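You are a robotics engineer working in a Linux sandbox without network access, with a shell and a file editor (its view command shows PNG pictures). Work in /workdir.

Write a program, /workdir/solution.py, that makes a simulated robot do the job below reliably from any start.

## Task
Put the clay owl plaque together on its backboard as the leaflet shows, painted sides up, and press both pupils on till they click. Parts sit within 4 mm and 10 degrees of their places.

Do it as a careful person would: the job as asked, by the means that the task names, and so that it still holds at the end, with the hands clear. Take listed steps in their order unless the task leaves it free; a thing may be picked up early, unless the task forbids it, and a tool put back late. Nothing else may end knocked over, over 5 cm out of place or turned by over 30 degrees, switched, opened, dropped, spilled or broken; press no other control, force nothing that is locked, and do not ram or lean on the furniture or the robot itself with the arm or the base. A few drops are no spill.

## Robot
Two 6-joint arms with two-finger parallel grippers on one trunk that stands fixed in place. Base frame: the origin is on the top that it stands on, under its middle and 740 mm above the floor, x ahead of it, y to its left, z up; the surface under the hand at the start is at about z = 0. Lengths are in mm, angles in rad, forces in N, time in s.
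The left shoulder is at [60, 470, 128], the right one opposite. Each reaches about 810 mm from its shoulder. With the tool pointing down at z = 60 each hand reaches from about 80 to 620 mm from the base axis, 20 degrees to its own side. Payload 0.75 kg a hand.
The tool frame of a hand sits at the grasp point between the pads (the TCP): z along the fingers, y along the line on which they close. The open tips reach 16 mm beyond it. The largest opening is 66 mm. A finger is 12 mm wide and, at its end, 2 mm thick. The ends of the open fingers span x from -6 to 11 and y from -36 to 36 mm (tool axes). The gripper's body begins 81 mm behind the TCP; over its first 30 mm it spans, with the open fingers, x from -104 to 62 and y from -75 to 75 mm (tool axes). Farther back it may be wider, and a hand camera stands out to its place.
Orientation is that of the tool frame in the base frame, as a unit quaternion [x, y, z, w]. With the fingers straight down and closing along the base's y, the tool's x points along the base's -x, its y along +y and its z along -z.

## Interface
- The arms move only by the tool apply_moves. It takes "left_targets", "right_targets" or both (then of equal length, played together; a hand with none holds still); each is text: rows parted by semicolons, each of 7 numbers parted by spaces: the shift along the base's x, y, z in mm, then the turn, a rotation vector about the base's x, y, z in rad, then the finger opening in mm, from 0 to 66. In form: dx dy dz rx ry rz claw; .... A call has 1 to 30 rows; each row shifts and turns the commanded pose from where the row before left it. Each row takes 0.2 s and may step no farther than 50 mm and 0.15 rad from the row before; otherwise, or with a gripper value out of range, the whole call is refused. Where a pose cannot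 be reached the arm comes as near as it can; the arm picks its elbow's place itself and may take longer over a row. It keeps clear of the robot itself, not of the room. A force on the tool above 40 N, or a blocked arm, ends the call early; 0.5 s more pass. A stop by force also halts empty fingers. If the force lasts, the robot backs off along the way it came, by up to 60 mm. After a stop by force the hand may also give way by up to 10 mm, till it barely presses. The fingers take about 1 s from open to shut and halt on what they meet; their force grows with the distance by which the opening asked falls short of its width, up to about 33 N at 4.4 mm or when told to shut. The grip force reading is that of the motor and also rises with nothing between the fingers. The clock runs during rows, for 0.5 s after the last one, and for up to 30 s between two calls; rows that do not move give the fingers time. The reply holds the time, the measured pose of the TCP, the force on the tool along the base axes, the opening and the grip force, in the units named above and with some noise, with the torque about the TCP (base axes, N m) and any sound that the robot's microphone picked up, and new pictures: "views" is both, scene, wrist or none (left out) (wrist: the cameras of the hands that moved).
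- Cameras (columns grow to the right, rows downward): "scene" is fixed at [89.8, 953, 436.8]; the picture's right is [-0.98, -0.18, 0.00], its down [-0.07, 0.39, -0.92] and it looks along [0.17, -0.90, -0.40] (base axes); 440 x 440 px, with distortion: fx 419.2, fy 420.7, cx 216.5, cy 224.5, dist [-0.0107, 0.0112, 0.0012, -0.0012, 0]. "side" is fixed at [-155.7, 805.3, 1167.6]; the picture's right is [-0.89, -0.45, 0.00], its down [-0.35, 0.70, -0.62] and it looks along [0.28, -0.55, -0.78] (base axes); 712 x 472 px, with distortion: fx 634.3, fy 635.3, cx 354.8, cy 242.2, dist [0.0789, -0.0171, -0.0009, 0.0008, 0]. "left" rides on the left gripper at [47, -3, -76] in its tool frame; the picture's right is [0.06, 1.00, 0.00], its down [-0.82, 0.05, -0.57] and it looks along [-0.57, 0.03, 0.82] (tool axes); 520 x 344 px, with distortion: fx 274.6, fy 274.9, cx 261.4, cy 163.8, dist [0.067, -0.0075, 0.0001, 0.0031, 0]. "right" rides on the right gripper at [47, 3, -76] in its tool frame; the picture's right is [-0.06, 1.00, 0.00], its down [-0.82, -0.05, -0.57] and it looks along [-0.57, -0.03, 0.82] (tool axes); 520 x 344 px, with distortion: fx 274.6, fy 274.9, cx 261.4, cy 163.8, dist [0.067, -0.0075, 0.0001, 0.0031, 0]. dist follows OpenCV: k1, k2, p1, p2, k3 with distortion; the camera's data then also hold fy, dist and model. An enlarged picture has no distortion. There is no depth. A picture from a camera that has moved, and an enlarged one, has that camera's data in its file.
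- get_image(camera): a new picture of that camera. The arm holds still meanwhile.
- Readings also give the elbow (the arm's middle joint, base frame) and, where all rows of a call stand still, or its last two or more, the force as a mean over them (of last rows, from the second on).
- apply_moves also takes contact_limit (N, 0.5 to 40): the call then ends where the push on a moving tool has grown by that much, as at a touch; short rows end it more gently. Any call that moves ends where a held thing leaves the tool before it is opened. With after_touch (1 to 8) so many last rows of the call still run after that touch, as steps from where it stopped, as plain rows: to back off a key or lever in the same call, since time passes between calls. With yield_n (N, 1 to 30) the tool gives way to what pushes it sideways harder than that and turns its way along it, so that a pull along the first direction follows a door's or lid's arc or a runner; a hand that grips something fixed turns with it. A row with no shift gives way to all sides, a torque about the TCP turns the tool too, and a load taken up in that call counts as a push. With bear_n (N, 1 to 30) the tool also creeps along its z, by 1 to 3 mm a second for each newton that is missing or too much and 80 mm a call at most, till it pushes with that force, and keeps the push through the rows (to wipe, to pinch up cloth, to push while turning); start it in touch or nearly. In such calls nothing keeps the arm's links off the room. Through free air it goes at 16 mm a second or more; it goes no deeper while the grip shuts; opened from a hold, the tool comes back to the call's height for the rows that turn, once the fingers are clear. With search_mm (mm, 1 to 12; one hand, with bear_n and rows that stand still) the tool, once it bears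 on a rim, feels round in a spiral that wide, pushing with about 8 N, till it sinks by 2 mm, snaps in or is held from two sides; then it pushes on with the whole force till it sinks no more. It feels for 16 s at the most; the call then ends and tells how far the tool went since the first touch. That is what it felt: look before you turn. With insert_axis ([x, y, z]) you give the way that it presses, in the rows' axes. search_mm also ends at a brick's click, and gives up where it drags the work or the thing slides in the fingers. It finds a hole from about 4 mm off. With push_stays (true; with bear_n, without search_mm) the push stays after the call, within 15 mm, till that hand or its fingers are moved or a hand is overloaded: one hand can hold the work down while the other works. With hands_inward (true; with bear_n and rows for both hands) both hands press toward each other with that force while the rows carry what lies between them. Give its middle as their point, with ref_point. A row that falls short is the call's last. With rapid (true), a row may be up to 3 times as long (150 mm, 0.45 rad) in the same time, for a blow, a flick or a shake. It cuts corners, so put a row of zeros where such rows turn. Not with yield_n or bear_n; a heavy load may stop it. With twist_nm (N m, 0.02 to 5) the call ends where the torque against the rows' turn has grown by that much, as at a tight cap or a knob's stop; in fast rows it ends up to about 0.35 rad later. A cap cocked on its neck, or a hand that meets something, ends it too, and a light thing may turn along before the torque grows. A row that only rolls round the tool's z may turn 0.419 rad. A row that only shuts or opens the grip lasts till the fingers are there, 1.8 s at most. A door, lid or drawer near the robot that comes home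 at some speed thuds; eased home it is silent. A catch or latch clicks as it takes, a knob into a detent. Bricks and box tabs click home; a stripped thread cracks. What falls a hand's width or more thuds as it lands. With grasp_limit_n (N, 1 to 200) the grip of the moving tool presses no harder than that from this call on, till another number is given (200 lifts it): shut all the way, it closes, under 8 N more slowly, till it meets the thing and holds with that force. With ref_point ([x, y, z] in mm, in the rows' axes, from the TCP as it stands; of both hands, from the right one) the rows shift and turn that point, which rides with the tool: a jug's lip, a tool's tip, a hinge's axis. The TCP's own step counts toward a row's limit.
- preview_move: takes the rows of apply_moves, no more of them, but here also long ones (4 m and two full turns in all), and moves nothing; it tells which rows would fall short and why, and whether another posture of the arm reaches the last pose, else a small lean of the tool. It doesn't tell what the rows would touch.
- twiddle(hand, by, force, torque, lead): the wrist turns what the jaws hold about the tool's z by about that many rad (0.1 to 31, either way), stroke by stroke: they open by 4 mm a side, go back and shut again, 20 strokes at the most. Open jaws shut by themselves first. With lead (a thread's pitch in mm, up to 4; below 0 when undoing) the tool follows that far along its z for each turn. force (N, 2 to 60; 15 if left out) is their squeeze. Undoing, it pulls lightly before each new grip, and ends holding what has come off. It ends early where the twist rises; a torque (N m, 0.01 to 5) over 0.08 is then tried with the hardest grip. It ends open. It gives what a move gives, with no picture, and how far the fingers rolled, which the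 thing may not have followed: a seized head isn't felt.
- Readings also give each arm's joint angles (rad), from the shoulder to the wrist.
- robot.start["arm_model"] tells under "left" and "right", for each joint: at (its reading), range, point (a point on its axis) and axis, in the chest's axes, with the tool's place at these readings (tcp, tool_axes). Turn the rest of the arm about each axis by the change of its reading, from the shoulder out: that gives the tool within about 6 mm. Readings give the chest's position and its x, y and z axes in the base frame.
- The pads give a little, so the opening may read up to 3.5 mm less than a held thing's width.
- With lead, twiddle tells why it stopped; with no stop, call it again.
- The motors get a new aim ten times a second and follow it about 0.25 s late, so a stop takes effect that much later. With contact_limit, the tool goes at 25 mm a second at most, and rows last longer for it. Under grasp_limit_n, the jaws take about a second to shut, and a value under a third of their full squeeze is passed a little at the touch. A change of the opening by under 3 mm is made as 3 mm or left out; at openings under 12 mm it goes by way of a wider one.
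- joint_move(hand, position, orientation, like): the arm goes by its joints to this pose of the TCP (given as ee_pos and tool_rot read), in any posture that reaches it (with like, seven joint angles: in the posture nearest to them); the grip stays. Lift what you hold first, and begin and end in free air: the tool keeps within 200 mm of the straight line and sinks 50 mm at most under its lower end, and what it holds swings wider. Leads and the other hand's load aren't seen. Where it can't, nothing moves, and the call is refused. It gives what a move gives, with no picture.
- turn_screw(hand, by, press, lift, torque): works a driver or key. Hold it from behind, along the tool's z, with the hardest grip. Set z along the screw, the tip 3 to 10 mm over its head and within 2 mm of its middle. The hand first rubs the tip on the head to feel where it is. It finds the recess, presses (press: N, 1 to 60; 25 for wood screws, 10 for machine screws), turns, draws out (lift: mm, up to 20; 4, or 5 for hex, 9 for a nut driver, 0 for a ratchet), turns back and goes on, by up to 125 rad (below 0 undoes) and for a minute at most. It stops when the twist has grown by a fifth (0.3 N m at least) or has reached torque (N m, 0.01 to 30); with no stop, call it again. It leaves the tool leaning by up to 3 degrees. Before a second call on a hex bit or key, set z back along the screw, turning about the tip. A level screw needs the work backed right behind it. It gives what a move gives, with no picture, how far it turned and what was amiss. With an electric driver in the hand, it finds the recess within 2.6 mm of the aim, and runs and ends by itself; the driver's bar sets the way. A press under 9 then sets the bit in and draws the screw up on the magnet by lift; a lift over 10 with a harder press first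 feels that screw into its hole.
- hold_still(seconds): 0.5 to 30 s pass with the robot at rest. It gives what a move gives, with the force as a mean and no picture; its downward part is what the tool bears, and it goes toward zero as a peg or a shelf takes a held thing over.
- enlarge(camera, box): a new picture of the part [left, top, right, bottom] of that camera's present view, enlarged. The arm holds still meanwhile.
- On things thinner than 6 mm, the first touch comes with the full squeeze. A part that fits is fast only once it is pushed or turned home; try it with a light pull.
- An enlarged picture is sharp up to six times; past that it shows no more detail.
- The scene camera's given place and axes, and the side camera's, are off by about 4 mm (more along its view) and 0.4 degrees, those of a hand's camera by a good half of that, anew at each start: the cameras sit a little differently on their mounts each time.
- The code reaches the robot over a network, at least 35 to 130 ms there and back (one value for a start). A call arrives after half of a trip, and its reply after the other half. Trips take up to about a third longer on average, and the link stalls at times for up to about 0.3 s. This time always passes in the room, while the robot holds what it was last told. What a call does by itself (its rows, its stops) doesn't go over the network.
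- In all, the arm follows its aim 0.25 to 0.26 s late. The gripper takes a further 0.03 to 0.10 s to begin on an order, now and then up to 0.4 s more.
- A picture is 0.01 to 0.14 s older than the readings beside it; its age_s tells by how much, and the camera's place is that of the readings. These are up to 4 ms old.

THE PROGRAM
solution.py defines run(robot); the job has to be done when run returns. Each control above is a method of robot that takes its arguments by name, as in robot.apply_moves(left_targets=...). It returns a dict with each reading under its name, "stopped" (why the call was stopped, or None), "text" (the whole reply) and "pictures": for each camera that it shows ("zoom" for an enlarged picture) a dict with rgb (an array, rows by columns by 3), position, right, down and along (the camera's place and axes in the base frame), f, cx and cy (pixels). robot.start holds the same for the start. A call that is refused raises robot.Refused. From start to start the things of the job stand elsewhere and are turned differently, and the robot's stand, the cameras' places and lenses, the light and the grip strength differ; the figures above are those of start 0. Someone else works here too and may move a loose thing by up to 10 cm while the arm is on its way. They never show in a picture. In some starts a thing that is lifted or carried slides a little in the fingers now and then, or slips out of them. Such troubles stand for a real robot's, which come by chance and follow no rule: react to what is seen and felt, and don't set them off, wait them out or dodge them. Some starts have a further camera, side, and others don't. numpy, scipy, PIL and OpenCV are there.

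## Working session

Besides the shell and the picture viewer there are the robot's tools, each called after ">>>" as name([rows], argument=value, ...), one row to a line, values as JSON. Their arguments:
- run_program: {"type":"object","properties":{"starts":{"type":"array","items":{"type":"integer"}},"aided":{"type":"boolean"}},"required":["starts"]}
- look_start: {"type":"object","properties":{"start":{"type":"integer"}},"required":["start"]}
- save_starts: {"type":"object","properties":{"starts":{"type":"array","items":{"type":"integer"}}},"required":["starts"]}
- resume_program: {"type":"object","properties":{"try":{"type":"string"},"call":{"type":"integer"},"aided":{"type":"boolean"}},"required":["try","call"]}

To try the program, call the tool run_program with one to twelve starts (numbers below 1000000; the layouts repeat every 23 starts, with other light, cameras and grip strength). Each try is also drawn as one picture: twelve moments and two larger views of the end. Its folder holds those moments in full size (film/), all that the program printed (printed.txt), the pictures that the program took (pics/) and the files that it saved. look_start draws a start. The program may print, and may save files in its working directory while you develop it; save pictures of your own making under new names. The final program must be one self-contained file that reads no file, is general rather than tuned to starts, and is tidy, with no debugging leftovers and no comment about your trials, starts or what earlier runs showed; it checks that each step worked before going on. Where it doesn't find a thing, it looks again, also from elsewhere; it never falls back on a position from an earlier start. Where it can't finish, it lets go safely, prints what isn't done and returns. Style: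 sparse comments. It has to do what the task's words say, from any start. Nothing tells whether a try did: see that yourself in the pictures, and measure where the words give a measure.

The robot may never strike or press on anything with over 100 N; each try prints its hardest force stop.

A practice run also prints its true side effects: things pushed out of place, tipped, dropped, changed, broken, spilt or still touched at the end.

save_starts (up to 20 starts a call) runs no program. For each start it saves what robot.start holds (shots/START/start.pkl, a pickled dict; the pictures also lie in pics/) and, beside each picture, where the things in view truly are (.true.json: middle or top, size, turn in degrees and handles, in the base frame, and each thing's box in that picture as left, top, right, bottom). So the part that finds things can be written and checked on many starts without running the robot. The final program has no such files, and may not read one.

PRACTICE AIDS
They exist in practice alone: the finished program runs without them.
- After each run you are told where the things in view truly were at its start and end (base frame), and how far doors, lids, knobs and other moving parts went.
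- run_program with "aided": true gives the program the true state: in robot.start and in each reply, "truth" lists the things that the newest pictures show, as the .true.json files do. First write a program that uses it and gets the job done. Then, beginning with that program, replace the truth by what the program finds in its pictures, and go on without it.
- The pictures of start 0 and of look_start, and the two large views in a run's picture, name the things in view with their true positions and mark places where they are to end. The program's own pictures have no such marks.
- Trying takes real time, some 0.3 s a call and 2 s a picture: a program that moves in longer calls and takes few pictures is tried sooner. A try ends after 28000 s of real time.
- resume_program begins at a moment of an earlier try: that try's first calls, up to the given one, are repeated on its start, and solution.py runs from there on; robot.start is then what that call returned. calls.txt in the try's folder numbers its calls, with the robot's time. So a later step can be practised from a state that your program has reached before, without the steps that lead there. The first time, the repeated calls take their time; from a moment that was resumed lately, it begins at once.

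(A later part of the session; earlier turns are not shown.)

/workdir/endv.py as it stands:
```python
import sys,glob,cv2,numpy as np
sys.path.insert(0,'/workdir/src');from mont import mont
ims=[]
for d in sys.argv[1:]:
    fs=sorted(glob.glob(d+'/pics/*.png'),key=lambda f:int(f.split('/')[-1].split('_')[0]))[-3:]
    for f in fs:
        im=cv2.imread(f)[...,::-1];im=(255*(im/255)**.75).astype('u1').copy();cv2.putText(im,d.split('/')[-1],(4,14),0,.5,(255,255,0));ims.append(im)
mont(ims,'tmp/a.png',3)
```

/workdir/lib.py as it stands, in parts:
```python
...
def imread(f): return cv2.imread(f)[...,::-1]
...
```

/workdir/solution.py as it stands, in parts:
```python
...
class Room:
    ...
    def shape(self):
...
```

```bash
cd /workdir && sed -n 120,190p src/g_find.py; sed -n 236,263p src/g_find.py; cat seq.py
```

```text
                          if b.carried or norm(b.T[:2, 3] - piece.place) < b.model.radius + piece.kind.span + 40]
                fit(picture, eye, [piece] + hiding, np.eye(1), (4, 2.5))
                piece.merit = score / 2 + piece.support
                if piece.seen(0.72, 15) and not upended(picture, piece, hiding):
                    rivals.append(piece)
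        for piece in sorted(rivals, key=lambda p: -p.merit):
            if all(norm(p.place - piece.place) > 0.45 * max(p.kind.span, piece.kind.span) for p in found):
                found.append(piece)
        return found


def find_stray(picture, table, kind, hand, known, place, guess):
    """A piece that has fallen near a place, any way up and maybe onto the known things; guess is a likely pose."""
    eye, tries = Body(None, picture.T @ inv(picture.lens)), []
    backdrop = hand + [Body(b.model, b.T, measured=False) for b in known]
    middle, ground = pose((*kind.centre, kind.top / 2)), Relief.of(known, place, 0, 260, 1.0)
    sizes = [(0, 24), (0.35, 6), (0.65, 3)] + [(1.1, 3), (PI / 2, 2)] * bool(kind.span < 20)
    leans = [middle @ pose(R=rot(size * rot_z(a)[:, 0])) @ inv(middle) for size, n in sizes for a in HEADINGS[::n]]
    flip = middle @ pose(R=rot_y(PI)) @ inv(middle)
    pixels = np.moveaxis(np.mgrid[:picture.size[0]:2, :picture.size[1]:2], 0, -1).reshape(-1, 2)
    _, owner, colours = cast(backdrop, picture, picture.rays(pixels))
    tones = picture.tones[pixels[:, 1], pixels[:, 0]] - table
    plain = (owner < 0) | (owner >= len(hand))
    own = np.minimum(mismatch(tones, kind.colour), mismatch(tones, 0.6 * np.array(kind.colour)))
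    gain, rows = np.clip(mismatch(tones, colours) - own, -2, 2), (picture.size[1] + 1) // 2

    def judge(piece):
        """A penalty if the piece can't lie so or hasn't its colour, and how much better it explains the picture."""
        gaps = np.minimum(*(ground.gaps(apply(piece.T, kind.sole + z * UP)) for z in (0, kind.top)))
        uv = picture.pixels(apply(piece.local(picture), np.vstack([kind.sole + z * UP for z in (3, 9)])))
        ids = (uv[picture.holds(uv, 2)] / 2).round().astype(int) @ (rows, 1)
        ids = ids[plain[ids]]
        if len(ids) < 0.4 * len(uv):
            return -5, 0
        flaws = (np.percentile(gaps, 12) + 2) / 4, (6 - gaps.min()) / 8, 1.7 - own[ids].mean(), gain[ids].mean() + 0.1
        return np.minimum(0, flaws).sum(), gain[ids].mean()

    def pattern(piece):
        """How well its holes and faces agree with the light and dark within its outline."""
        v, u = np.nonzero(cv2.erode(picture.cover([piece]), np.ones((3, 3), np.uint8)))
        rendered = tone(cast([piece] + backdrop, picture, picture.rays(np.c_[u, v]))[2])[:, 0]
        a, b = (x - x.sum() / max(len(x), 1) for x in (rendered, picture.tones[v, u, 0]))
        return a @ b / (norm(a) * norm(b) + 0.1)

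    def refine(piece, reaches, sweep):
        fit(picture, eye, [piece] + backdrop, np.eye(1), reaches, sweep)
        piece.merit = ((piece.support - 0.45) * piece.edges ** 0.5 + np.dot(judge(piece), (2, 1))
                       - lean_of(piece.T) / 3 - 3 * upended(picture, piece, backdrop))
        return piece

    floors, yaws = ((), HEADINGS) if on_edge(guess) else ((3, 20, 38), (0,))
    for floor, least in itertools.product(floors, (-3, 0.25)):
        chart = Chart(picture, table, hand, [], floor)
        chart.odd &= lookup(gain.reshape(-1, rows).T.astype(np.float32), chart.uv / 2) > least
        for score, T in chart.guesses(kind, whole=False):
            for lean in leans:
                piece = Piece(kind, T @ lean, 2 * FREE)
                piece.merit = 3 * score + np.dot(judge(piece), (0.3, 1.5)) - norm(piece.place - place) / 100
                tries.append(piece)
    tries += [refine(Piece(kind, guess @ middle @ flat(0, 0, yaw) @ inv(middle), FREE), (8, 4), 8) for yaw in yaws]
    for count, reaches, sweep in ((120, (8, 4), 6), (30, (8, 4, 3), 0), (12, (5, 3, 2.5), 0), (4, (4, 2.5), 0)):
        tries = sorted(tries, key=lambda p: -p.merit)[:count]
        tries += [Piece(kind, p.T @ flip, p.own) for p in tries if count < 100]
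        tries = [refine(p, reaches, sweep) for p in tries]
    best = max(tries, key=lambda p: p.merit + 4 * pattern(p))
    say("  stray?", best.place.round(), int(best.T[2, 3]), round(lean_of(best.T) / DEG), best.T[:3, 2].round(1), int(best.edges), round(float(best.support), 2), np.round(judge(best), 2), [(round(p.merit,1),round(float(pattern(p)),2)) for p in (best,refine(Piece(kind,best.T@flip,FREE),(4,2.5),0))])
    if best.seen(0.7 if on_edge(guess) else 0.8, 20) and judge(best)[0] > -0.4:
        best.own, best.merit = FREE, SURE + 0.1
        return best



        seen = coarse(chart.seen)
        self.bare |= coarse(chart.seen & ~chart.odd)
        self.taken |= coarse(chart.odd)
        self.hint[seen] = coarse(sum((chart.likeness(kind) > 0.5 for kind in kinds), chart.odd * 0) > 0)[seen]
        self.looked += np.minimum(cv2.distanceTransform(seen.astype(np.uint8), cv2.DIST_L2, 3) / 5, 1)
        self.shape()

    def shape(self):
        x, y = np.moveaxis(self.SPOTS, -1, 0)
        solid = (self.taken & ~self.bare).astype(np.uint8)
        leaflet = cv2.morphologyEx(solid * (x > 480), cv2.MORPH_OPEN, np.ones((3, 25), np.uint8))
        heights = np.minimum(np.maximum.accumulate(leaflet, 0).cumsum(0) * 2 * CELL * self.STEP, 290)
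        self.wall = y[0, np.sum(self.bare & (x > 170), 0) >= 6].min(initial=-530) - 3
        heights[y < self.wall] = 600
        for *centre, radius, height in ((0, 0, 54, 70), (60, 470, 112, 70), (60, -470, 112, 70)):
            heights = np.maximum(heights, height * (norm(self.SPOTS - centre, axis=-1) < radius))
        self.relief = Relief(self.SPOTS[0, 0], CELL * self.STEP, heights.astype(np.float32))
        self.near, self.far = self.relief.widened(6), self.relief.widened(24)

    def wanted(self):
        """How much a look at each spot promises."""
        x, y = np.moveaxis(self.SPOTS, -1, 0)
        likely = (self.near.heights == 0) * (x > 25) * (0.1 + (x < 660) * (y > -590) * (y < 520))
        return likely * (0.15 ** self.looked + 25 * self.hint * 0.35 ** self.looked)

    def forget(self, place, radius):
        self.looked[norm(self.SPOTS - place, axis=-1) < radius] = -0.7
# seq.py run... : one letter per picture from the camera's place (table/board, high/low) to spot extra takes
import sys,glob,json,numpy as np
for d in sys.argv[1:]:
    fs=[f for f in sorted(glob.glob(d+'/pics/*.json'),key=lambda f:int(f.split('/')[-1].split('_')[0])) if not f.split('/')[-1].startswith('000')]
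    P=[]
    for f in fs:
        j=json.load(open(f));p,a,dn=(np.array(j[k]) for k in('position','along','down'))
        # tool axes from camera axes
        z=0.82*a-0.57*dn; x=-0.57*a-0.82*dn
        P.append(p-47*x+76*z)
    P=np.array(P);end=P[-3:].mean(0)
    segs=[];cur=[0]
    for i in range(1,len(P)):
        if np.linalg.norm(P[i,:2]-P[i-1,:2])>75 or fs[i].split('_')[-1]!=fs[i-1].split('_')[-1]: segs.append(cur);cur=[i]
        else: cur.append(i)
    segs.append(cur)
    print(d,' '.join((('T' if P[s,2].min()<55 and P[s[-1],2]<60 else 'm' if P[s,2].min()<95 else '.')+(str(len(s)) if P[s,2].min()<95 else '')+('@'+fs[s[0]].split('/')[-1].split('_')[0] if len(s) not in(3,4) and P[s,2].min()<95 else '')) for s in segs))
```

>>> run_program(starts=[91,92,93,94,95,96,97,98,99,100,101,102])

```text
start 91: the program ran to its end; ended at 1322 s after 744 calls; force stops 1, the hardest at 46 N; side effects: none; picture: runs/044_start91/film.png
truly, at the start (base frame, mm): plaque backboard middle [335.0, 40.0, 26.0], turned -90.0 degrees; long breast piece middle [371.0, 199.0, 5.0], turned 97.0 degrees; medium breast piece middle [494.0, 225.0, 5.0], turned -173.0 degrees; short breast piece middle [316.0, -435.0, 5.0], turned -11.0 degrees; long left wing middle [303.0, 547.0, 5.0], turned 31.0 degrees; medium left wing middle [267.0, 360.0, 5.0], turned 100.0 degrees; short left wing middle [151.0, 305.0, 5.0], turned -111.0 degrees; long right wing middle [128.0, -49.0, 5.0], turned -77.0 degrees; medium right wing middle [166.0, -353.0, 5.0], turned 7.0 degrees; short right wing middle [506.0, -360.0, 5.0], turned 47.0 degrees; owl head middle [523.0, 373.0, 5.0], turned -127.0 degrees; owl face middle [370.0, -171.0, 10.0], turned -89.0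 degrees; owl beak middle [61.0, -208.0, 7.0], turned 97.0 degrees; eye ring middle [323.0, -262.0, 5.0], turned 28.0 degrees; eye ring middle [503.0, -108.0, 5.0], turned -91.0 degrees; clay branch middle [349.0, 344.0, 10.0], turned -89.0 degrees
truly, at the end (base frame, mm): plaque backboard middle [335.0, 40.0, 26.0], turned -90.0 degrees; long breast piece middle [315.0, 39.0, 19.0], turned -89.0 degrees; medium breast piece middle [335.0, 39.0, 29.0], turned -90.0 degrees; short breast piece middle [354.0, 40.0, 39.0], turned -90.0 degrees; long left wing middle [325.0, 94.0, 19.0], turned -94.0 degrees; medium left wing middle [340.0, 92.0, 29.0], turned -90.0 degrees; short left wing middle [354.0, 92.0, 39.0], turned -90.0 degrees; long right wing middle [325.0, -14.0, 19.0], turned -86.0 degrees; medium right wing middle [340.0, -13.0, 29.0], turned -89.0 degrees; short right wing middle [354.0, -12.0, 39.0], turned -89.0 degrees; owl head middle [420.0, 40.0, 19.0], turned -90.0 degrees; owl face middle [410.0, 39.0, 34.0], turned -90.0 degrees; owl beak middle [395.0, 39.0, 41.0], turned -90.0 degrees; eye ring middle [414.0, 64.0, 39.0], turned -59.0 degrees; eye ring middle [413.0, 16.0, 39.0], turned -30.0 degrees; clay branch middle [241.0, 40.0, 24.0], turned -90.0 degrees
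The owl is put together and both pupils have clicked.

start 92: the program ran to its end; ended at 1402 s after 817 calls; force stops 1, the hardest at 41 N; side effects: none; picture: runs/044_start92/film.png
truly, at the start (base frame, mm): plaque backboard middle [372.0, 52.0, 26.0], turned -90.0 degrees; long breast piece middle [262.0, 199.0, 5.0], turned -94.0 degrees; medium breast piece middle [458.0, 232.0, 5.0], turned -99.0 degrees; short breast piece middle [455.0, -121.0, 5.0], turned 162.0 degrees; long left wing middle [220.0, 446.0, 5.0], turned -95.0 degrees; medium left wing middle [224.0, 303.0, 5.0], turned -42.0 degrees; short left wing middle [55.0, 83.0, 5.0], turned -17.0 degrees; long right wing middle [283.0, -122.0, 5.0], turned -80.0 degrees; medium right wing middle [269.0, -306.0, 5.0], turned -125.0 degrees; short right wing middle [176.0, -344.0, 5.0], turned 36.0 degrees; owl head middle [486.0, 348.0, 5.0], turned -7.0 degrees; owl face middle [519.0, -248.0, 10.0], turned 86.0 degrees; owl beak middle [134.0, -59.0, 7.0], turned -81.0 degrees; eye ring middle [233.0, -229.0, 5.0], turned 101.0 degrees; eye ring middle [136.0, 18.0, 5.0], turned -76.0 degrees; clay branch middle [362.0, 364.0, 10.0], turned -89.0 degrees
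truly, at the end (base frame, mm): plaque backboard middle [373.0, 52.0, 26.0], turned -90.0 degrees; long breast piece middle [354.0, 51.0, 19.0], turned -90.0 degrees; medium breast piece middle [372.0, 52.0, 29.0], turned -90.0 degrees; short breast piece middle [391.0, 51.0, 39.0], turned -90.0 degrees; long left wing middle [363.0, 104.0, 19.0], turned -90.0 degrees; medium left wing middle [377.0, 104.0, 29.0], turned -90.0 degrees; short left wing middle [391.0, 104.0, 39.0], turned -90.0 degrees; long right wing middle [363.0, -1.0, 19.0], turned -88.0 degrees; medium right wing middle [378.0, 0.0, 29.0], turned -90.0 degrees; short right wing middle [392.0, 0.0, 39.0], turned -88.0 degrees; owl head middle [457.0, 52.0, 19.0], turned -90.0 degrees; owl face middle [448.0, 52.0, 34.0], turned -90.0 degrees; owl beak middle [433.0, 52.0, 41.0], turned -90.0 degrees; eye ring middle [451.0, 76.0, 39.0], turned -16.0 degrees; eye ring middle [452.0, 29.0, 39.0], turned -120.0 degrees; clay branch middle [278.0, 52.0, 24.0], turned -90.0 degrees
The owl is put together and both pupils have clicked.

start 93: the program ran to its end; ended at 1168 s after 702 calls; force stops 1, the hardest at 40 N; side effects: none; picture: runs/044_start93/film.png
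truly, at the start (base frame, mm): plaque backboard middle [335.0, -10.0, 26.0], turned -90.0 degrees; long breast piece middle [244.0, 157.0, 5.0], turned -94.0 degrees; medium breast piece middle [509.0, 222.0, 5.0], turned -177.0 degrees; short breast piece middle [524.0, -424.0, 5.0], turned 39.0 degrees; long left wing middle [269.0, 381.0, 5.0], turned 26.0 degrees; medium left wing middle [288.0, 251.0, 5.0], turned -168.0 degrees; short left wing middle [145.0, -84.0, 5.0], turned 0.0 degrees; long right wing middle [232.0, -171.0, 5.0], turned -91.0 degrees; medium right wing middle [368.0, -167.0, 5.0], turned -78.0 degrees; short right wing middle [159.0, -277.0, 5.0], turned 15.0 degrees; owl head middle [544.0, 367.0, 5.0], turned -135.0 degrees; owl face middle [446.0, -300.0, 10.0], turned -32.0 degrees; owl beak middle [241.0, -325.0, 7.0], turned -72.0 degrees; eye ring middle [298.0, -235.0, 5.0], turned -22.0 degrees; eye ring middle [336.0, -375.0, 5.0], turned 161.0 degrees; clay branch middle [392.0, 333.0, 10.0], turned -97.0 degrees
truly, at the end (base frame, mm): plaque backboard middle [335.0, -8.0, 26.0], turned -90.0 degrees; long breast piece middle [315.0, -9.0, 19.0], turned -90.0 degrees; medium breast piece middle [334.0, -8.0, 29.0], turned -90.0 degrees; short breast piece middle [353.0, -9.0, 39.0], turned -90.0 degrees; long left wing middle [325.0, 46.0, 19.0], turned -94.0 degrees; medium left wing middle [340.0, 45.0, 29.0], turned -94.0 degrees; short left wing middle [353.0, 44.0, 39.0], turned -91.0 degrees; long right wing middle [325.0, -62.0, 19.0], turned -86.0 degrees; medium right wing middle [340.0, -61.0, 29.0], turned -87.0 degrees; short right wing middle [354.0, -61.0, 39.0], turned -90.0 degrees; owl head middle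 [419.0, -9.0, 19.0], turned -90.0 degrees; owl face middle [410.0, -9.0, 34.0], turned -89.0 degrees; owl beak middle [395.0, -8.0, 41.0], turned -89.0 degrees; eye ring middle [413.0, -33.0, 39.0], turned -130.0 degrees; eye ring middle [413.0, 16.0, 39.0], turned 57.0 degrees; clay branch middle [241.0, -9.0, 24.0], turned -90.0 degrees
The owl is put together and both pupils have clicked.

start 94: the program ran to its end; ended at 1191 s after 712 calls; force stops 0; side effects: none; picture: runs/044_start94/film.png
truly, at the start (base frame, mm): plaque backboard middle [340.0, -53.0, 26.0], turned -89.0 degrees; long breast piece middle [229.0, 133.0, 5.0], turned -89.0 degrees; medium breast piece middle [473.0, 126.0, 5.0], turned 85.0 degrees; short breast piece middle [402.0, -513.0, 5.0], turned -85.0 degrees; long left wing middle [330.0, 435.0, 5.0], turned 120.0 degrees; medium left wing middle [161.0, 252.0, 5.0], turned 122.0 degrees; short left wing middle [359.0, 103.0, 5.0], turned 117.0 degrees; long right wing middle [306.0, -189.0, 5.0], turned -90.0 degrees; medium right wing middle [98.0, -243.0, 5.0], turned 125.0 degrees; short right wing middle [298.0, -384.0, 5.0], turned 149.0 degrees; owl head middle [508.0, 355.0, 5.0], turned -101.0 degrees; owl face middle [465.0, -426.0, 10.0], turned -9.0 degrees; owl beak middle [105.0, -36.0, 7.0], turned -39.0 degrees; eye ring middle [168.0, -337.0, 5.0], turned 74.0 degrees; eye ring middle [430.0, -210.0, 5.0], turned 79.0 degrees; clay branch middle [377.0, 246.0, 10.0], turned -91.0 degrees
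truly, at the end (base frame, mm): plaque backboard middle [339.0, -52.0, 26.0], turned -89.0 degrees; long breast piece middle [320.0, -54.0, 19.0], turned -88.0 degrees; medium breast piece middle [339.0, -52.0, 29.0], turned -92.0 degrees; short breast piece middle [358.0, -53.0, 39.0], turned -89.0 degrees; long left wing middle [329.0, 1.0, 19.0], turned -93.0 degrees; medium left wing middle [344.0, 0.0, 29.0], turned -90.0 degrees; short left wing middle [358.0, 0.0, 39.0], turned -90.0 degrees; long right wing middle [331.0, -107.0, 19.0], turned -86.0 degrees; medium right wing middle [345.0, -105.0, 29.0], turned -86.0 degrees; short right wing middle [359.0, -105.0, 39.0], turned -89.0 degrees; owl head middle [425.0, -51.0, 19.0], turned -89.0 degrees; owl face middle [414.0, -52.0, 34.0], turned -89.0 degrees; owl beak middle [399.0, -52.0, 41.0], turned -89.0 degrees; eye ring middle [418.0, -27.0, 39.0], turned -29.0 degrees; eye ring middle [418.0, -76.0, 39.0], turned 157.0 degrees; clay branch middle [245.0, -54.0, 24.0], turned -89.0 degrees
The owl is put together and both pupils have clicked.

start 95: the program ran to its end; ended at 1368 s after 774 calls; force stops 2, the hardest at 40 N; side effects: none; picture: runs/044_start95/film.png
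truly, at the start (base frame, mm): plaque backboard middle [399.0, 44.0, 26.0], turned -95.0 degrees; long breast piece middle [162.0, 78.0, 5.0], turned -93.0 degrees; medium breast piece middle [467.0, 256.0, 5.0], turned -1.0 degrees; short breast piece middle [548.0, -268.0, 5.0], turned -174.0 degrees; long left wing middle [116.0, 210.0, 5.0], turned 164.0 degrees; medium left wing middle [222.0, 404.0, 5.0], turned -174.0 degrees; short left wing middle [236.0, 253.0, 5.0], turned -50.0 degrees; long right wing middle [360.0, -142.0, 5.0], turned -15.0 degrees; medium right wing middle [173.0, -16.0, 5.0], turned 11.0 degrees; short right wing middle [143.0, -300.0, 5.0], turned -73.0 degrees; owl head middle [496.0, 377.0, 5.0], turned -17.0 degrees; owl face middle [462.0, -169.0, 10.0], turned 130.0 degrees; owl beak middle [276.0, -150.0, 7.0], turned -180.0 degrees; eye ring middle [340.0, -266.0, 5.0], turned 94.0 degrees; eye ring middle [338.0, -317.0, 5.0], turned -76.0 degrees; clay branch middle [376.0, 355.0, 10.0], turned -88.0 degrees
truly, at the end (base frame, mm): plaque backboard middle [399.0, 45.0, 26.0], turned -95.0 degrees; long breast piece middle [379.0, 45.0, 19.0], turned -92.0 degrees; medium breast piece middle [399.0, 46.0, 29.0], turned -96.0 degrees; short breast piece middle [417.0, 43.0, 39.0], turned -95.0 degrees; long left wing middle [394.0, 100.0, 19.0], turned -98.0 degrees; medium left wing middle [409.0, 97.0, 29.0], turned -98.0 degrees; short left wing middle [423.0, 95.0, 39.0], turned -94.0 degrees; long right wing middle [385.0, -6.0, 19.0], turned -94.0 degrees; medium right wing middle [399.0, -8.0, 29.0], turned -95.0 degrees; short right wing middle [414.0, -9.0, 39.0], turned -94.0 degrees; owl head middle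 [484.0, 38.0, 19.0], turned -95.0 degrees; owl face middle [474.0, 38.0, 34.0], turned -96.0 degrees; owl beak middle [460.0, 40.0, 41.0], turned -96.0 degrees; eye ring middle [475.0, 14.0, 39.0], turned 53.0 degrees; eye ring middle [480.0, 63.0, 39.0], turned 5.0 degrees; clay branch middle [305.0, 53.0, 24.0], turned -95.0 degrees
The owl is put together and both pupils have clicked.

start 96: the program ran to its end; ended at 1629 s after 937 calls; force stops 0; side effects: none; picture: runs/044_start96/film.png
truly, at the start (base frame, mm): plaque backboard middle [340.0, 41.0, 26.0], turned 90.0 degrees; long breast piece middle [219.0, 213.0, 5.0], turned -111.0 degrees; medium breast piece middle [417.0, 195.0, 5.0], turned -79.0 degrees; short breast piece middle [301.0, -146.0, 5.0], turned 78.0 degrees; long left wing middle [222.0, 465.0, 5.0], turned -79.0 degrees; medium left wing middle [258.0, 347.0, 5.0], turned -88.0 degrees; short left wing middle [75.0, 320.0, 5.0], turned -167.0 degrees; long right wing middle [76.0, -208.0, 5.0], turned 78.0 degrees; medium right wing middle [159.0, -111.0, 5.0], turned 78.0 degrees; short right wing middle [124.0, -288.0, 5.0], turned -131.0 degrees; owl head middle [529.0, 348.0, 5.0], turned -47.0 degrees; owl face middle [370.0, -234.0, 10.0], turned -173.0 degrees; owl beak middle [318.0, -347.0, 7.0], turned -67.0 degrees; eye ring middle [210.0, -299.0, 5.0], turned -75.0 degrees; eye ring middle [236.0, -161.0, 5.0], turned -99.0 degrees; clay branch middle [379.0, 368.0, 10.0], turned -83.0 degrees
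truly, at the end (base frame, mm): plaque backboard middle [341.0, 39.0, 26.0], turned 90.0 degrees; long breast piece middle [361.0, 38.0, 19.0], turned 89.0 degrees; medium breast piece middle [341.0, 39.0, 29.0], turned 90.0 degrees; short breast piece middle [323.0, 40.0, 39.0], turned 90.0 degrees; long left wing middle [350.0, -15.0, 19.0], turned 86.0 degrees; medium left wing middle [336.0, -12.0, 29.0], turned 90.0 degrees; short left wing middle [322.0, -12.0, 39.0], turned 90.0 degrees; long right wing middle [351.0, 93.0, 19.0], turned 93.0 degrees; medium right wing middle [336.0, 92.0, 29.0], turned 92.0 degrees; short right wing middle [322.0, 91.0, 39.0], turned 90.0 degrees; owl head middle [256.0, 40.0, 19.0], turned 90.0 degrees; owl face middle [266.0, 40.0, 34.0], turned 90.0 degrees; owl beak middle [282.0, 40.0, 41.0], turned 91.0 degrees; eye ring middle [261.0, 15.0, 39.0], turned 101.0 degrees; eye ring middle [262.0, 63.0, 39.0], turned 178.0 degrees; clay branch middle [435.0, 38.0, 24.0], turned 90.0 degrees
The owl is put together and both pupils have clicked.

start 97: the program ran to its end; ended at 1219 s after 717 calls; force stops 0; side effects: none; picture: runs/044_start97/film.png
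truly, at the start (base frame, mm): plaque backboard middle [330.0, -49.0, 26.0], turned -88.0 degrees; long breast piece middle [278.0, 97.0, 5.0], turned -90.0 degrees; medium breast piece middle [421.0, 105.0, 5.0], turned -89.0 degrees; short breast piece middle [466.0, -205.0, 5.0], turned 59.0 degrees; long left wing middle [261.0, 355.0, 5.0], turned -57.0 degrees; medium left wing middle [305.0, 216.0, 5.0], turned -16.0 degrees; short left wing middle [99.0, 0.0, 5.0], turned -54.0 degrees; long right wing middle [266.0, -216.0, 5.0], turned -88.0 degrees; medium right wing middle [326.0, -395.0, 5.0], turned 124.0 degrees; short right wing middle [222.0, -368.0, 5.0], turned -67.0 degrees; owl head middle [513.0, 310.0, 5.0], turned -33.0 degrees; owl face middle [634.0, -401.0, 10.0], turned 126.0 degrees; owl beak middle [366.0, -202.0, 7.0], turned -165.0 degrees; eye ring middle [419.0, -400.0, 5.0], turned 122.0 degrees; eye ring middle [315.0, -479.0, 5.0], turned -21.0 degrees; clay branch middle [395.0, 245.0, 10.0], turned -90.0 degrees
truly, at the end (base frame, mm): plaque backboard middle [330.0, -49.0, 26.0], turned -88.0 degrees; long breast piece middle [310.0, -52.0, 19.0], turned -86.0 degrees; medium breast piece middle [330.0, -48.0, 29.0], turned -89.0 degrees; short breast piece middle [348.0, -49.0, 39.0], turned -89.0 degrees; long left wing middle [319.0, 5.0, 19.0], turned -92.0 degrees; medium left wing middle [333.0, 4.0, 29.0], turned -92.0 degrees; short left wing middle [347.0, 4.0, 39.0], turned -89.0 degrees; long right wing middle [322.0, -103.0, 19.0], turned -85.0 degrees; medium right wing middle [337.0, -102.0, 29.0], turned -85.0 degrees; short right wing middle [350.0, -101.0, 39.0], turned -88.0 degrees; owl head middle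 [414.0, -46.0, 19.0], turned -88.0 degrees; owl face middle [405.0, -48.0, 34.0], turned -88.0 degrees; owl beak middle [390.0, -48.0, 41.0], turned -88.0 degrees; eye ring middle [409.0, -71.0, 39.0], turned -141.0 degrees; eye ring middle [408.0, -23.0, 39.0], turned 42.0 degrees; clay branch middle [236.0, -51.0, 24.0], turned -88.0 degrees
The owl is put together and both pupils have clicked.

start 98: the program ran to its end; ended at 1217 s after 745 calls; force stops 0; side effects: none; picture: runs/044_start98/film.png
truly, at the start (base frame, mm): plaque backboard middle [327.0, 28.0, 26.0], turned -91.0 degrees; long breast piece middle [310.0, 231.0, 5.0], turned -74.0 degrees; medium breast piece middle [456.0, 201.0, 5.0], turned 107.0 degrees; short breast piece middle [432.0, -124.0, 5.0], turned 178.0 degrees; long left wing middle [132.0, 238.0, 5.0], turned 25.0 degrees; medium left wing middle [352.0, 354.0, 5.0], turned 120.0 degrees; short left wing middle [226.0, 324.0, 5.0], turned 88.0 degrees; long right wing middle [268.0, -110.0, 5.0], turned -90.0 degrees; medium right wing middle [302.0, -231.0, 5.0], turned 95.0 degrees; short right wing middle [461.0, -228.0, 5.0], turned 83.0 degrees; owl head middle [456.0, 337.0, 5.0], turned 89.0 degrees; owl face middle [565.0, -175.0, 10.0], turned -28.0 degrees; owl beak middle [124.0, -48.0, 7.0], turned -150.0 degrees; eye ring middle [167.0, -313.0, 5.0], turned -57.0 degrees; eye ring middle [242.0, -427.0, 5.0], turned -4.0 degrees; clay branch middle [276.0, 474.0, 10.0], turned 19.0 degrees
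truly, at the end (base frame, mm): plaque backboard middle [326.0, 28.0, 26.0], turned -91.0 degrees; long breast piece middle [306.0, 27.0, 19.0], turned -89.0 degrees; medium breast piece middle [325.0, 28.0, 29.0], turned -90.0 degrees; short breast piece middle [344.0, 28.0, 39.0], turned -91.0 degrees; long left wing middle [318.0, 83.0, 19.0], turned -95.0 degrees; medium left wing middle [332.0, 81.0, 29.0], turned -93.0 degrees; short left wing middle [346.0, 79.0, 39.0], turned -91.0 degrees; long right wing middle [315.0, -25.0, 19.0], turned -88.0 degrees; medium right wing middle [330.0, -25.0, 29.0], turned -88.0 degrees; short right wing middle [344.0, -25.0, 39.0], turned -91.0 degrees; owl head middle [411.0, 26.0, 19.0], turned -91.0 degrees; owl face middle [401.0, 26.0, 34.0], turned -92.0 degrees; owl beak middle [386.0, 27.0, 41.0], turned -92.0 degrees; eye ring middle [405.0, 2.0, 39.0], turned -151.0 degrees; eye ring middle [405.0, 50.0, 39.0], turned 145.0 degrees; clay branch middle [232.0, 30.0, 24.0], turned -91.0 degrees
The owl is put together and both pupils have clicked.

start 99: the program ran to its end; ended at 1218 s after 730 calls; force stops 0; side effects: none; picture: runs/044_start99/film.png
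truly, at the start (base frame, mm): plaque backboard middle [285.0, -60.0, 26.0], turned -90.0 degrees; long breast piece middle [206.0, 106.0, 5.0], turned -85.0 degrees; medium breast piece middle [363.0, 106.0, 5.0], turned -93.0 degrees; short breast piece middle [327.0, -284.0, 5.0], turned -166.0 degrees; long left wing middle [115.0, 213.0, 5.0], turned -20.0 degrees; medium left wing middle [315.0, 403.0, 5.0], turned -146.0 degrees; short left wing middle [244.0, 203.0, 5.0], turned 14.0 degrees; long right wing middle [461.0, 54.0, 5.0], turned 176.0 degrees; medium right wing middle [234.0, -268.0, 5.0], turned 40.0 degrees; short right wing middle [414.0, -263.0, 5.0], turned -87.0 degrees; owl head middle [498.0, 273.0, 5.0], turned 132.0 degrees; owl face middle [239.0, -556.0, 10.0], turned 56.0 degrees; owl beak middle [97.0, -23.0, 7.0], turned 2.0 degrees; eye ring middle [281.0, -384.0, 5.0], turned 116.0 degrees; eye ring middle [206.0, -432.0, 5.0], turned 56.0 degrees; clay branch middle [344.0, 247.0, 10.0], turned -87.0 degrees
truly, at the end (base frame, mm): plaque backboard middle [285.0, -59.0, 26.0], turned -90.0 degrees; long breast piece middle [265.0, -60.0, 19.0], turned -88.0 degrees; medium breast piece middle [284.0, -60.0, 29.0], turned -90.0 degrees; short breast piece middle [303.0, -60.0, 39.0], turned -90.0 degrees; long left wing middle [275.0, -6.0, 19.0], turned -93.0 degrees; medium left wing middle [290.0, -6.0, 29.0], turned -93.0 degrees; short left wing middle [304.0, -7.0, 39.0], turned -90.0 degrees; long right wing middle [275.0, -113.0, 19.0], turned -86.0 degrees; medium right wing middle [291.0, -112.0, 29.0], turned -87.0 degrees; short right wing middle [304.0, -111.0, 39.0], turned -89.0 degrees; owl head middle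 [370.0, -59.0, 19.0], turned -90.0 degrees; owl face middle [360.0, -59.0, 34.0], turned -90.0 degrees; owl beak middle [345.0, -60.0, 41.0], turned -90.0 degrees; eye ring middle [364.0, -83.0, 39.0], turned 25.0 degrees; eye ring middle [364.0, -35.0, 39.0], turned -50.0 degrees; clay branch middle [191.0, -60.0, 24.0], turned -90.0 degrees
The owl is put together and both pupils have clicked.

start 100: the program ran to its end; ended at 1124 s after 707 calls; force stops 0; side effects: none; picture: runs/044_start100/film.png
truly, at the start (base frame, mm): plaque backboard middle [335.0, -60.0, 26.0], turned -90.0 degrees; long breast piece middle [255.0, 104.0, 5.0], turned -87.0 degrees; medium breast piece middle [393.0, 125.0, 5.0], turned -104.0 degrees; short breast piece middle [392.0, -236.0, 5.0], turned -88.0 degrees; long left wing middle [185.0, 325.0, 5.0], turned -3.0 degrees; medium left wing middle [71.0, 173.0, 5.0], turned 170.0 degrees; short left wing middle [264.0, 173.0, 5.0], turned -84.0 degrees; long right wing middle [512.0, -475.0, 5.0], turned 32.0 degrees; medium right wing middle [134.0, -118.0, 5.0], turned -112.0 degrees; short right wing middle [401.0, -380.0, 5.0], turned 118.0 degrees; owl head middle [573.0, 225.0, 5.0], turned 10.0 degrees; owl face middle [539.0, -345.0, 10.0], turned 117.0 degrees; owl beak middle [347.0, -301.0, 7.0], turned -88.0 degrees; eye ring middle [385.0, -513.0, 5.0], turned -177.0 degrees; eye ring middle [68.0, -183.0, 5.0], turned 88.0 degrees; clay branch middle [382.0, 293.0, 10.0], turned 21.0 degrees
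truly, at the end (base frame, mm): plaque backboard middle [335.0, -60.0, 26.0], turned -90.0 degrees; long breast piece middle [315.0, -59.0, 19.0], turned -90.0 degrees; medium breast piece middle [335.0, -60.0, 29.0], turned -90.0 degrees; short breast piece middle [354.0, -61.0, 39.0], turned -91.0 degrees; long left wing middle [325.0, -6.0, 19.0], turned -94.0 degrees; medium left wing middle [341.0, -7.0, 29.0], turned -93.0 degrees; short left wing middle [354.0, -9.0, 39.0], turned -90.0 degrees; long right wing middle [325.0, -114.0, 19.0], turned -87.0 degrees; medium right wing middle [340.0, -113.0, 29.0], turned -87.0 degrees; short right wing middle [353.0, -113.0, 39.0], turned -90.0 degrees; owl head middle [420.0, -61.0, 19.0], turned -90.0 degrees; owl face middle [410.0, -61.0, 34.0], turned -89.0 degrees; owl beak middle [395.0, -61.0, 41.0], turned -89.0 degrees; eye ring middle [414.0, -36.0, 39.0], turned -136.0 degrees; eye ring middle [414.0, -85.0, 39.0], turned -1.0 degrees; clay branch middle [241.0, -60.0, 24.0], turned -90.0 degrees
The owl is put together and both pupils have clicked.

start 101: the program ran to its end; ended at 1199 s after 730 calls; force stops 0; side effects: none; picture: runs/044_start101/film.png
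truly, at the start (base frame, mm): plaque backboard middle [336.0, 45.0, 26.0], turned -88.0 degrees; long breast piece middle [279.0, 205.0, 5.0], turned -88.0 degrees; medium breast piece middle [412.0, 199.0, 5.0], turned -89.0 degrees; short breast piece middle [321.0, -325.0, 5.0], turned -16.0 degrees; long left wing middle [305.0, 429.0, 5.0], turned -165.0 degrees; medium left wing middle [299.0, 301.0, 5.0], turned 54.0 degrees; short left wing middle [115.0, 279.0, 5.0], turned 50.0 degrees; long right wing middle [241.0, -285.0, 5.0], turned -179.0 degrees; medium right wing middle [254.0, -95.0, 5.0], turned -94.0 degrees; short right wing middle [546.0, -301.0, 5.0], turned -42.0 degrees; owl head middle [568.0, 353.0, 5.0], turned 54.0 degrees; owl face middle [373.0, -135.0, 10.0], turned 0.0 degrees; owl beak middle [146.0, -60.0, 7.0], turned 42.0 degrees; eye ring middle [517.0, -423.0, 5.0], turned -95.0 degrees; eye ring middle [114.0, -135.0, 5.0], turned -114.0 degrees; clay branch middle [414.0, 345.0, 10.0], turned -83.0 degrees
truly, at the end (base frame, mm): plaque backboard middle [336.0, 47.0, 26.0], turned -88.0 degrees; long breast piece middle [316.0, 47.0, 19.0], turned -88.0 degrees; medium breast piece middle [335.0, 46.0, 29.0], turned -87.0 degrees; short breast piece middle [354.0, 47.0, 39.0], turned -88.0 degrees; long left wing middle [324.0, 100.0, 19.0], turned -92.0 degrees; medium left wing middle [339.0, 99.0, 29.0], turned -89.0 degrees; short left wing middle [353.0, 100.0, 39.0], turned -88.0 degrees; long right wing middle [328.0, -7.0, 19.0], turned -84.0 degrees; medium right wing middle [343.0, -5.0, 29.0], turned -88.0 degrees; short right wing middle [357.0, -4.0, 39.0], turned -88.0 degrees; owl head middle [421.0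, 49.0, 19.0], turned -88.0 degrees; owl face middle [411.0, 49.0, 34.0], turned -87.0 degrees; owl beak middle [396.0, 48.0, 41.0], turned -87.0 degrees; eye ring middle [414.0, 73.0, 39.0], turned -35.0 degrees; eye ring middle [415.0, 26.0, 39.0], turned -131.0 degrees; clay branch middle [242.0, 43.0, 24.0], turned -88.0 degrees
The owl is put together and both pupils have clicked.

start 102: the program ran to its end; ended at 1181 s after 702 calls; force stops 0; side effects: none; picture: runs/044_start102/film.png
truly, at the start (base frame, mm): plaque backboard middle [345.0, -13.0, 26.0], turned -95.0 degrees; long breast piece middle [53.0, 176.0, 5.0], turned -144.0 degrees; medium breast piece middle [329.0, 157.0, 5.0], turned -91.0 degrees; short breast piece middle [467.0, -486.0, 5.0], turned -6.0 degrees; long left wing middle [122.0, 322.0, 5.0], turned -93.0 degrees; medium left wing middle [182.0, 173.0, 5.0], turned 0.0 degrees; short left wing middle [238.0, 424.0, 5.0], turned 126.0 degrees; long right wing middle [107.0, -210.0, 5.0], turned 90.0 degrees; medium right wing middle [160.0, -358.0, 5.0], turned -95.0 degrees; short right wing middle [309.0, -459.0, 5.0], turned 16.0 degrees; owl head middle [472.0, 304.0, 5.0], turned 95.0 degrees; owl face middle [461.0, -254.0, 10.0], turned -109.0 degrees; owl beak middle [518.0, -154.0, 7.0], turned -158.0 degrees; eye ring middle [302.0, -329.0, 5.0], turned 35.0 degrees; eye ring middle [455.0, -161.0, 5.0], turned 61.0 degrees; clay branch middle [360.0, 347.0, 10.0], turned -76.0 degrees
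truly, at the end (base frame, mm): plaque backboard middle [345.0, -13.0, 26.0], turned -95.0 degrees; long breast piece middle [325.0, -12.0, 19.0], turned -93.0 degrees; medium breast piece middle [344.0, -12.0, 29.0], turned -96.0 degrees; short breast piece middle [363.0, -15.0, 39.0], turned -96.0 degrees; long left wing middle [340.0, 42.0, 19.0], turned -99.0 degrees; medium left wing middle [355.0, 40.0, 29.0], turned -98.0 degrees; short left wing middle [369.0, 37.0, 39.0], turned -96.0 degrees; long right wing middle [330.0, -65.0, 19.0], turned -92.0 degrees; medium right wing middle [345.0, -65.0, 29.0], turned -93.0 degrees; short right wing middle [359.0, -67.0, 39.0], turned -96.0 degrees; owl head middle [429.0, -21.0, 19.0], turned -95.0 degrees; owl face middle [420.0, -20.0, 34.0], turned -95.0 degrees; owl beak middle [404.0, -19.0, 41.0], turned -95.0 degrees; eye ring middle [425.0, 4.0, 39.0], turned 95.0 degrees; eye ring middle [422.0, -44.0, 39.0], turned 126.0 degrees; clay branch middle [251.0, -4.0, 24.0], turned -95.0 degrees
The owl is put together and both pupils have clicked.
```

```bash
cd /workdir && cmp solution.py old/final_044.py && ls runs/044_start91 && sed -n '1,3p;680,700p' runs/044_start91/calls.txt | cut -c1-140; python3 seq.py runs/044_start9? runs/044_start10?; python3 endv.py runs/044_start9? runs/044_start10? && python3 - <<'E'
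import cv2
im=cv2.imread('/workdir/tmp/a.png');h=im.shape[0]//2
import numpy as np
cv2.imwrite('/workdir/tmp/a.png',cv2.resize(np.hstack([im[:h],im[h:]]),None,fx=.62,fy=.62,interpolation=cv2.INTER_AREA))
E
```

```text
calls.txt
film
film.png
pics
printed.txt
solution.py
1 1.2 s joint_move
2 4.2 s apply_moves
3 5.0 s joint_move
680 1194.8 s joint_move
681 1199.0 s apply_moves
682 1203.8 s apply_moves
683 1204.6 s apply_moves
684 1206.7 s apply_moves
685 1207.5 s apply_moves
686 1208.8 s apply_moves
687 1210.1 s apply_moves
688 1211.4 s apply_moves
689 1212.6 s apply_moves
690 1213.8 s apply_moves
691 1215.1 s apply_moves
692 1216.5 s apply_moves
693 1218.3 s apply_moves
694 1219.2 s apply_moves
695 1226.0 s apply_moves
696 1232.0 s apply_moves
697 1232.8 s apply_moves
698 1234.6 s apply_moves
699 1235.4 s apply_moves
700 1237.0 s apply_moves
runs/044_start91 . . . . . . . . . . . . . . . . . T3 m4 T3 m4 T3 m4 T3 m4 T3 m4 T3 m4 T3 T4 m4 T2@340 . T3 m4 T3 m4 T3 m4 T3 m4 T3 m4 T3 m4 T3 m4 T3 m4 T3 m4 T3 m4 T3 m4 m2@713 T3 m4 m2@777 .
runs/044_start92 . . . . . . . . . . . . . T3 m5@068 T3 m4 T3 m4 T3 m4 T3 m4 T3 m4 T3 m4 T3 m4 T3 m4 T3 m4 T3 T1@422 T3 m4 T3 m4 T3 T4 m4 T3 m4 T3 m4 T3 m4 T3 m6@667 T3 m12@710 T3 m4 m4 .
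runs/044_start93 . . . . . . . . . . . T3 m4 T3 m4 T3 m4 T3 m4 T3 m4 T3 m4 T3 m4 T3 m4 T3 m4 T4 m4 T3 m4 T3 m4 m1@464 . T3 m4 T3 m4 T3 m4 T3 m6@579 T3 m6@621 T3 m6@665 T3 m4 m2@731 . .
runs/044_start94 . . . . . . . . . . . . . . T3 m4 T3 m4 T3 m4 T3 m4 T3 m6@215 T3 m4 T3 m4 T3 T1@338 T3 m4 T3 m4 T3 m4 T3 m4 T3 m4 T3 m4 T3 m4 T3 m4 T3 m4 T3 m4 T3 T9@695 m7@744
runs/044_start95 . . . . . . . . . . . m1@046 . T3 m4 T3 m4 T3 m4 T3 m4 T3 m4 T3 m4 T3 m4 T3 m4 T3 m4 T3 m4 T3 m4 T3 m4 T3 T4 m4 T3 m4 T3 m4 T3 m4 T3 T1@635 T3 m4 T3 m4 m2@717 T3 m1@759 T3 m6@784 . .
runs/044_start96 . . . . . . . . . . . . . . T3 m4 T3 T1@112 T3 m4 T3 m4 T3 m6@215 T3 m4 T3 m4 T3 m4 T3 m4 T3 m1@410 T3 m4 m1@446 . T3 T1@467 T3 m4 T3 m4 T3 m4 T3 T1@606 T4 m4 m1@657 . m6@665 . m3 . T6@729 m8@768 T3 m4 T3 m4 . T4 m4 T3 m6@926 T3 m4 . .
runs/044_start97 . . . . . . . . . . . . . T3 m4 T3 m4 T2@132 . T3 m4 T3 m4 T3 m4 T3 m4 T3 m4 T3 m4 T3 m4 T3 m4 T3 m4 T3 m4 T3 m4 T3 m4 T3 m5@560 T3 m4 T3 m4 T3 m8@668 T3 m9@724
runs/044_start98 . . . . . . . . . T3 m4 T3 m4 T3 m4 T3 m4 T3 m4 T3 m4 T3 m4 T3 m4 T3 m4 T4 m4 T3 T1@440 T3 m4 T3 m4 T3 m4 T3 m4 T3 m4 T3 m4 T3 m5@658 T3 m8@700 T3 m4 m2@780 .
runs/044_start99 . . . . . . . . . . . . T3 m4 T3 m4 T3 m4 T3 m4 T3 T1@222 T3 m4 T3 m4 T3 m4 T3 m4 T3 m4 T6@405 m4 T3 m4 T3 m4 T3 m4 T3 m4 T3 m4 T3 m4 T3 m4 T3 m6@698 T3 m6@747 .
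runs/044_start100 . . . . . . . . . . . . . T3 m4 T3 m4 T3 m4 T3 m4 T3 m4 T3 m4 T3 m4 T3 m4 T3 m4 T3 m4 T3 m4 T3 m4 T3 m4 T3 m6@522 T3 m4 T3 m4 T3 m4 T3 T9@667 m9@717
runs/044_start101 . . . . . . . . . . . T2@048 . T3 m4 T3 m4 T3 m4 T3 m4 T3 m4 T3 m4 T3 m4 T3 m4 T3 m4 T4 m4 T3 m6@430 T3 m4 T3 m4 T3 m4 T3 m4 T3 m4 T3 m4 T3 m4 m2@687 T3 m4 m6@738 .
runs/044_start102 . . . . . . . . . . . . . . . T3 m4 T3 m4 T3 m4 T3 m4 T3 m4 T3 m4 T3 m4 T3 m4 T3 m4 T4 m4 T3 m4 T3 m4 T3 m4 T3 m4 T3 m7@550 T3 m4 T3 m4 T3 m6@663 T3 m6@721 . .
```

View /workdir/tmp/a.png

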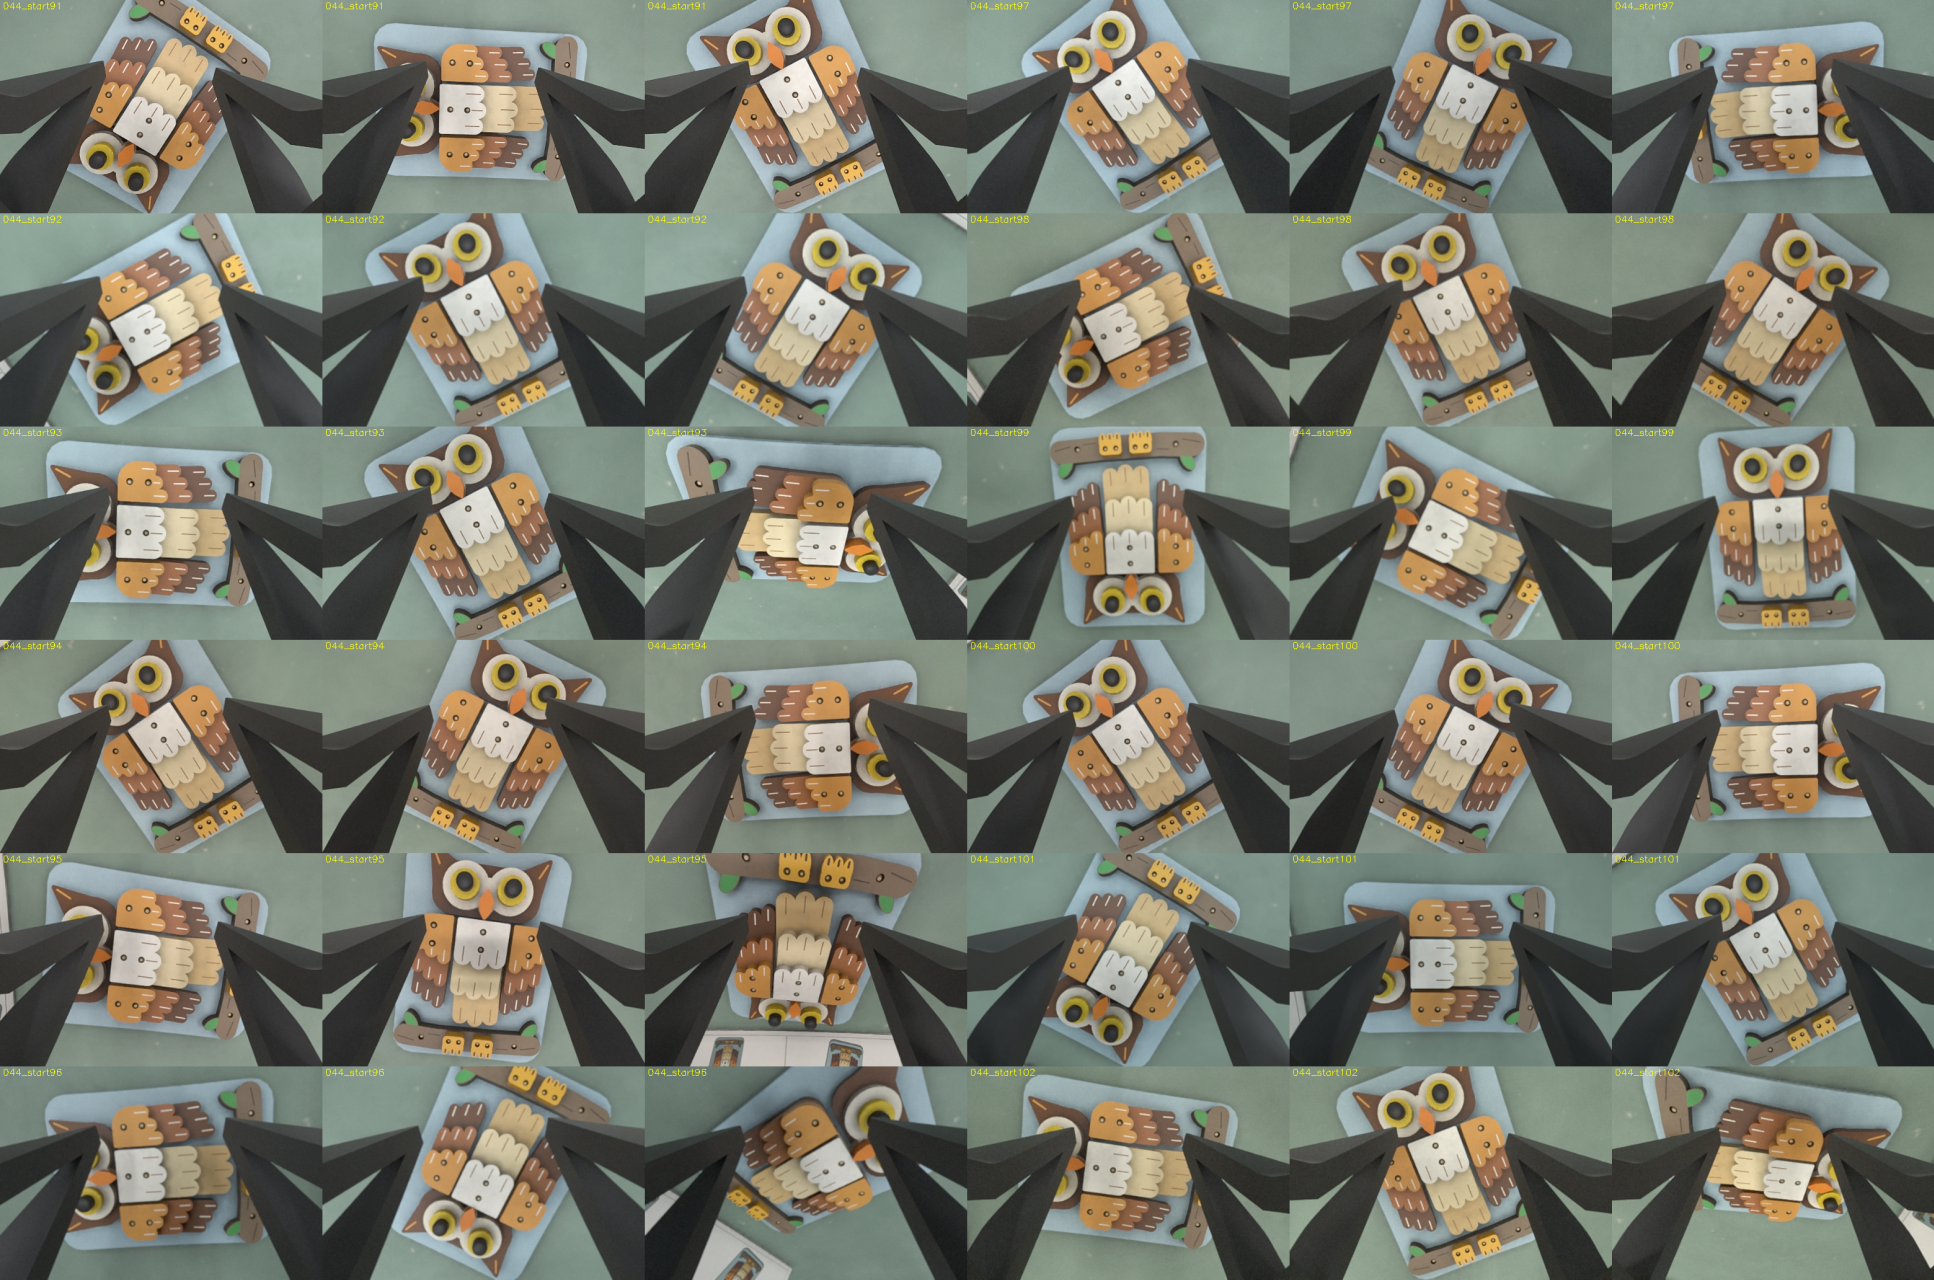

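```bash
cd /workdir && for d in runs/044_start9? runs/044_start10?; do echo $d $(grep joint_move $d/calls.txt | awk '{print $1}') / $(wc -l < $d/calls.txt) lastpic $(ls $d/pics | sort -n | tail -1); done; cat sheet.py; python3 sheet.py 044_start96:590:800
```

```text
runs/044_start91 1 3 680 / 744 lastpic 799_left.png
runs/044_start92 1 3 809 / 817 lastpic 878_left.png
runs/044_start93 1 3 694 / 702 lastpic 758_left.png
runs/044_start94 1 3 / 712 lastpic 768_right.png
runs/044_start95 1 3 682 765 / 774 lastpic 832_left.png
runs/044_start96 1 3 / 937 lastpic 1000_right.png
runs/044_start97 1 3 / 717 lastpic 773_right.png
runs/044_start98 1 3 / 745 lastpic 802_left.png
runs/044_start99 1 3 / 730 lastpic 788_right.png
runs/044_start100 1 3 / 707 lastpic 763_right.png
runs/044_start101 1 3 / 730 lastpic 786_left.png
runs/044_start102 1 3 / 702 lastpic 757_left.png
# sheet.py RUN:from:to ... : small pictures of a span of calls, each span from a new row
import sys,glob,cv2,numpy as np
W,H,C=195,129,9;rows=[]
for a in sys.argv[1:]:
    d,n0,n1=a.split(':');ims=[]
    for f in sorted(glob.glob(f'runs/{d}/pics/*.png'),key=lambda f:int(f.split('/')[-1].split('_')[0])):
        n=int(f.split('/')[-1].split('_')[0])
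        if int(n0)<=n<=int(n1):
            im=cv2.resize((255*(cv2.imread(f)/255)**.75).astype('u1'),(W,H),interpolation=cv2.INTER_AREA)
            cv2.putText(im,f'{d[9:]}:{n}',(3,12),0,.42,(0,255,255));ims.append(im)
    ims+=[np.zeros((H,W,3),'u1')]*(-len(ims)%C)
    rows+=[np.hstack(ims[i:i+C]) for i in range(0,len(ims),C)]
cv2.imwrite('tmp/a.png',np.vstack(rows))
```

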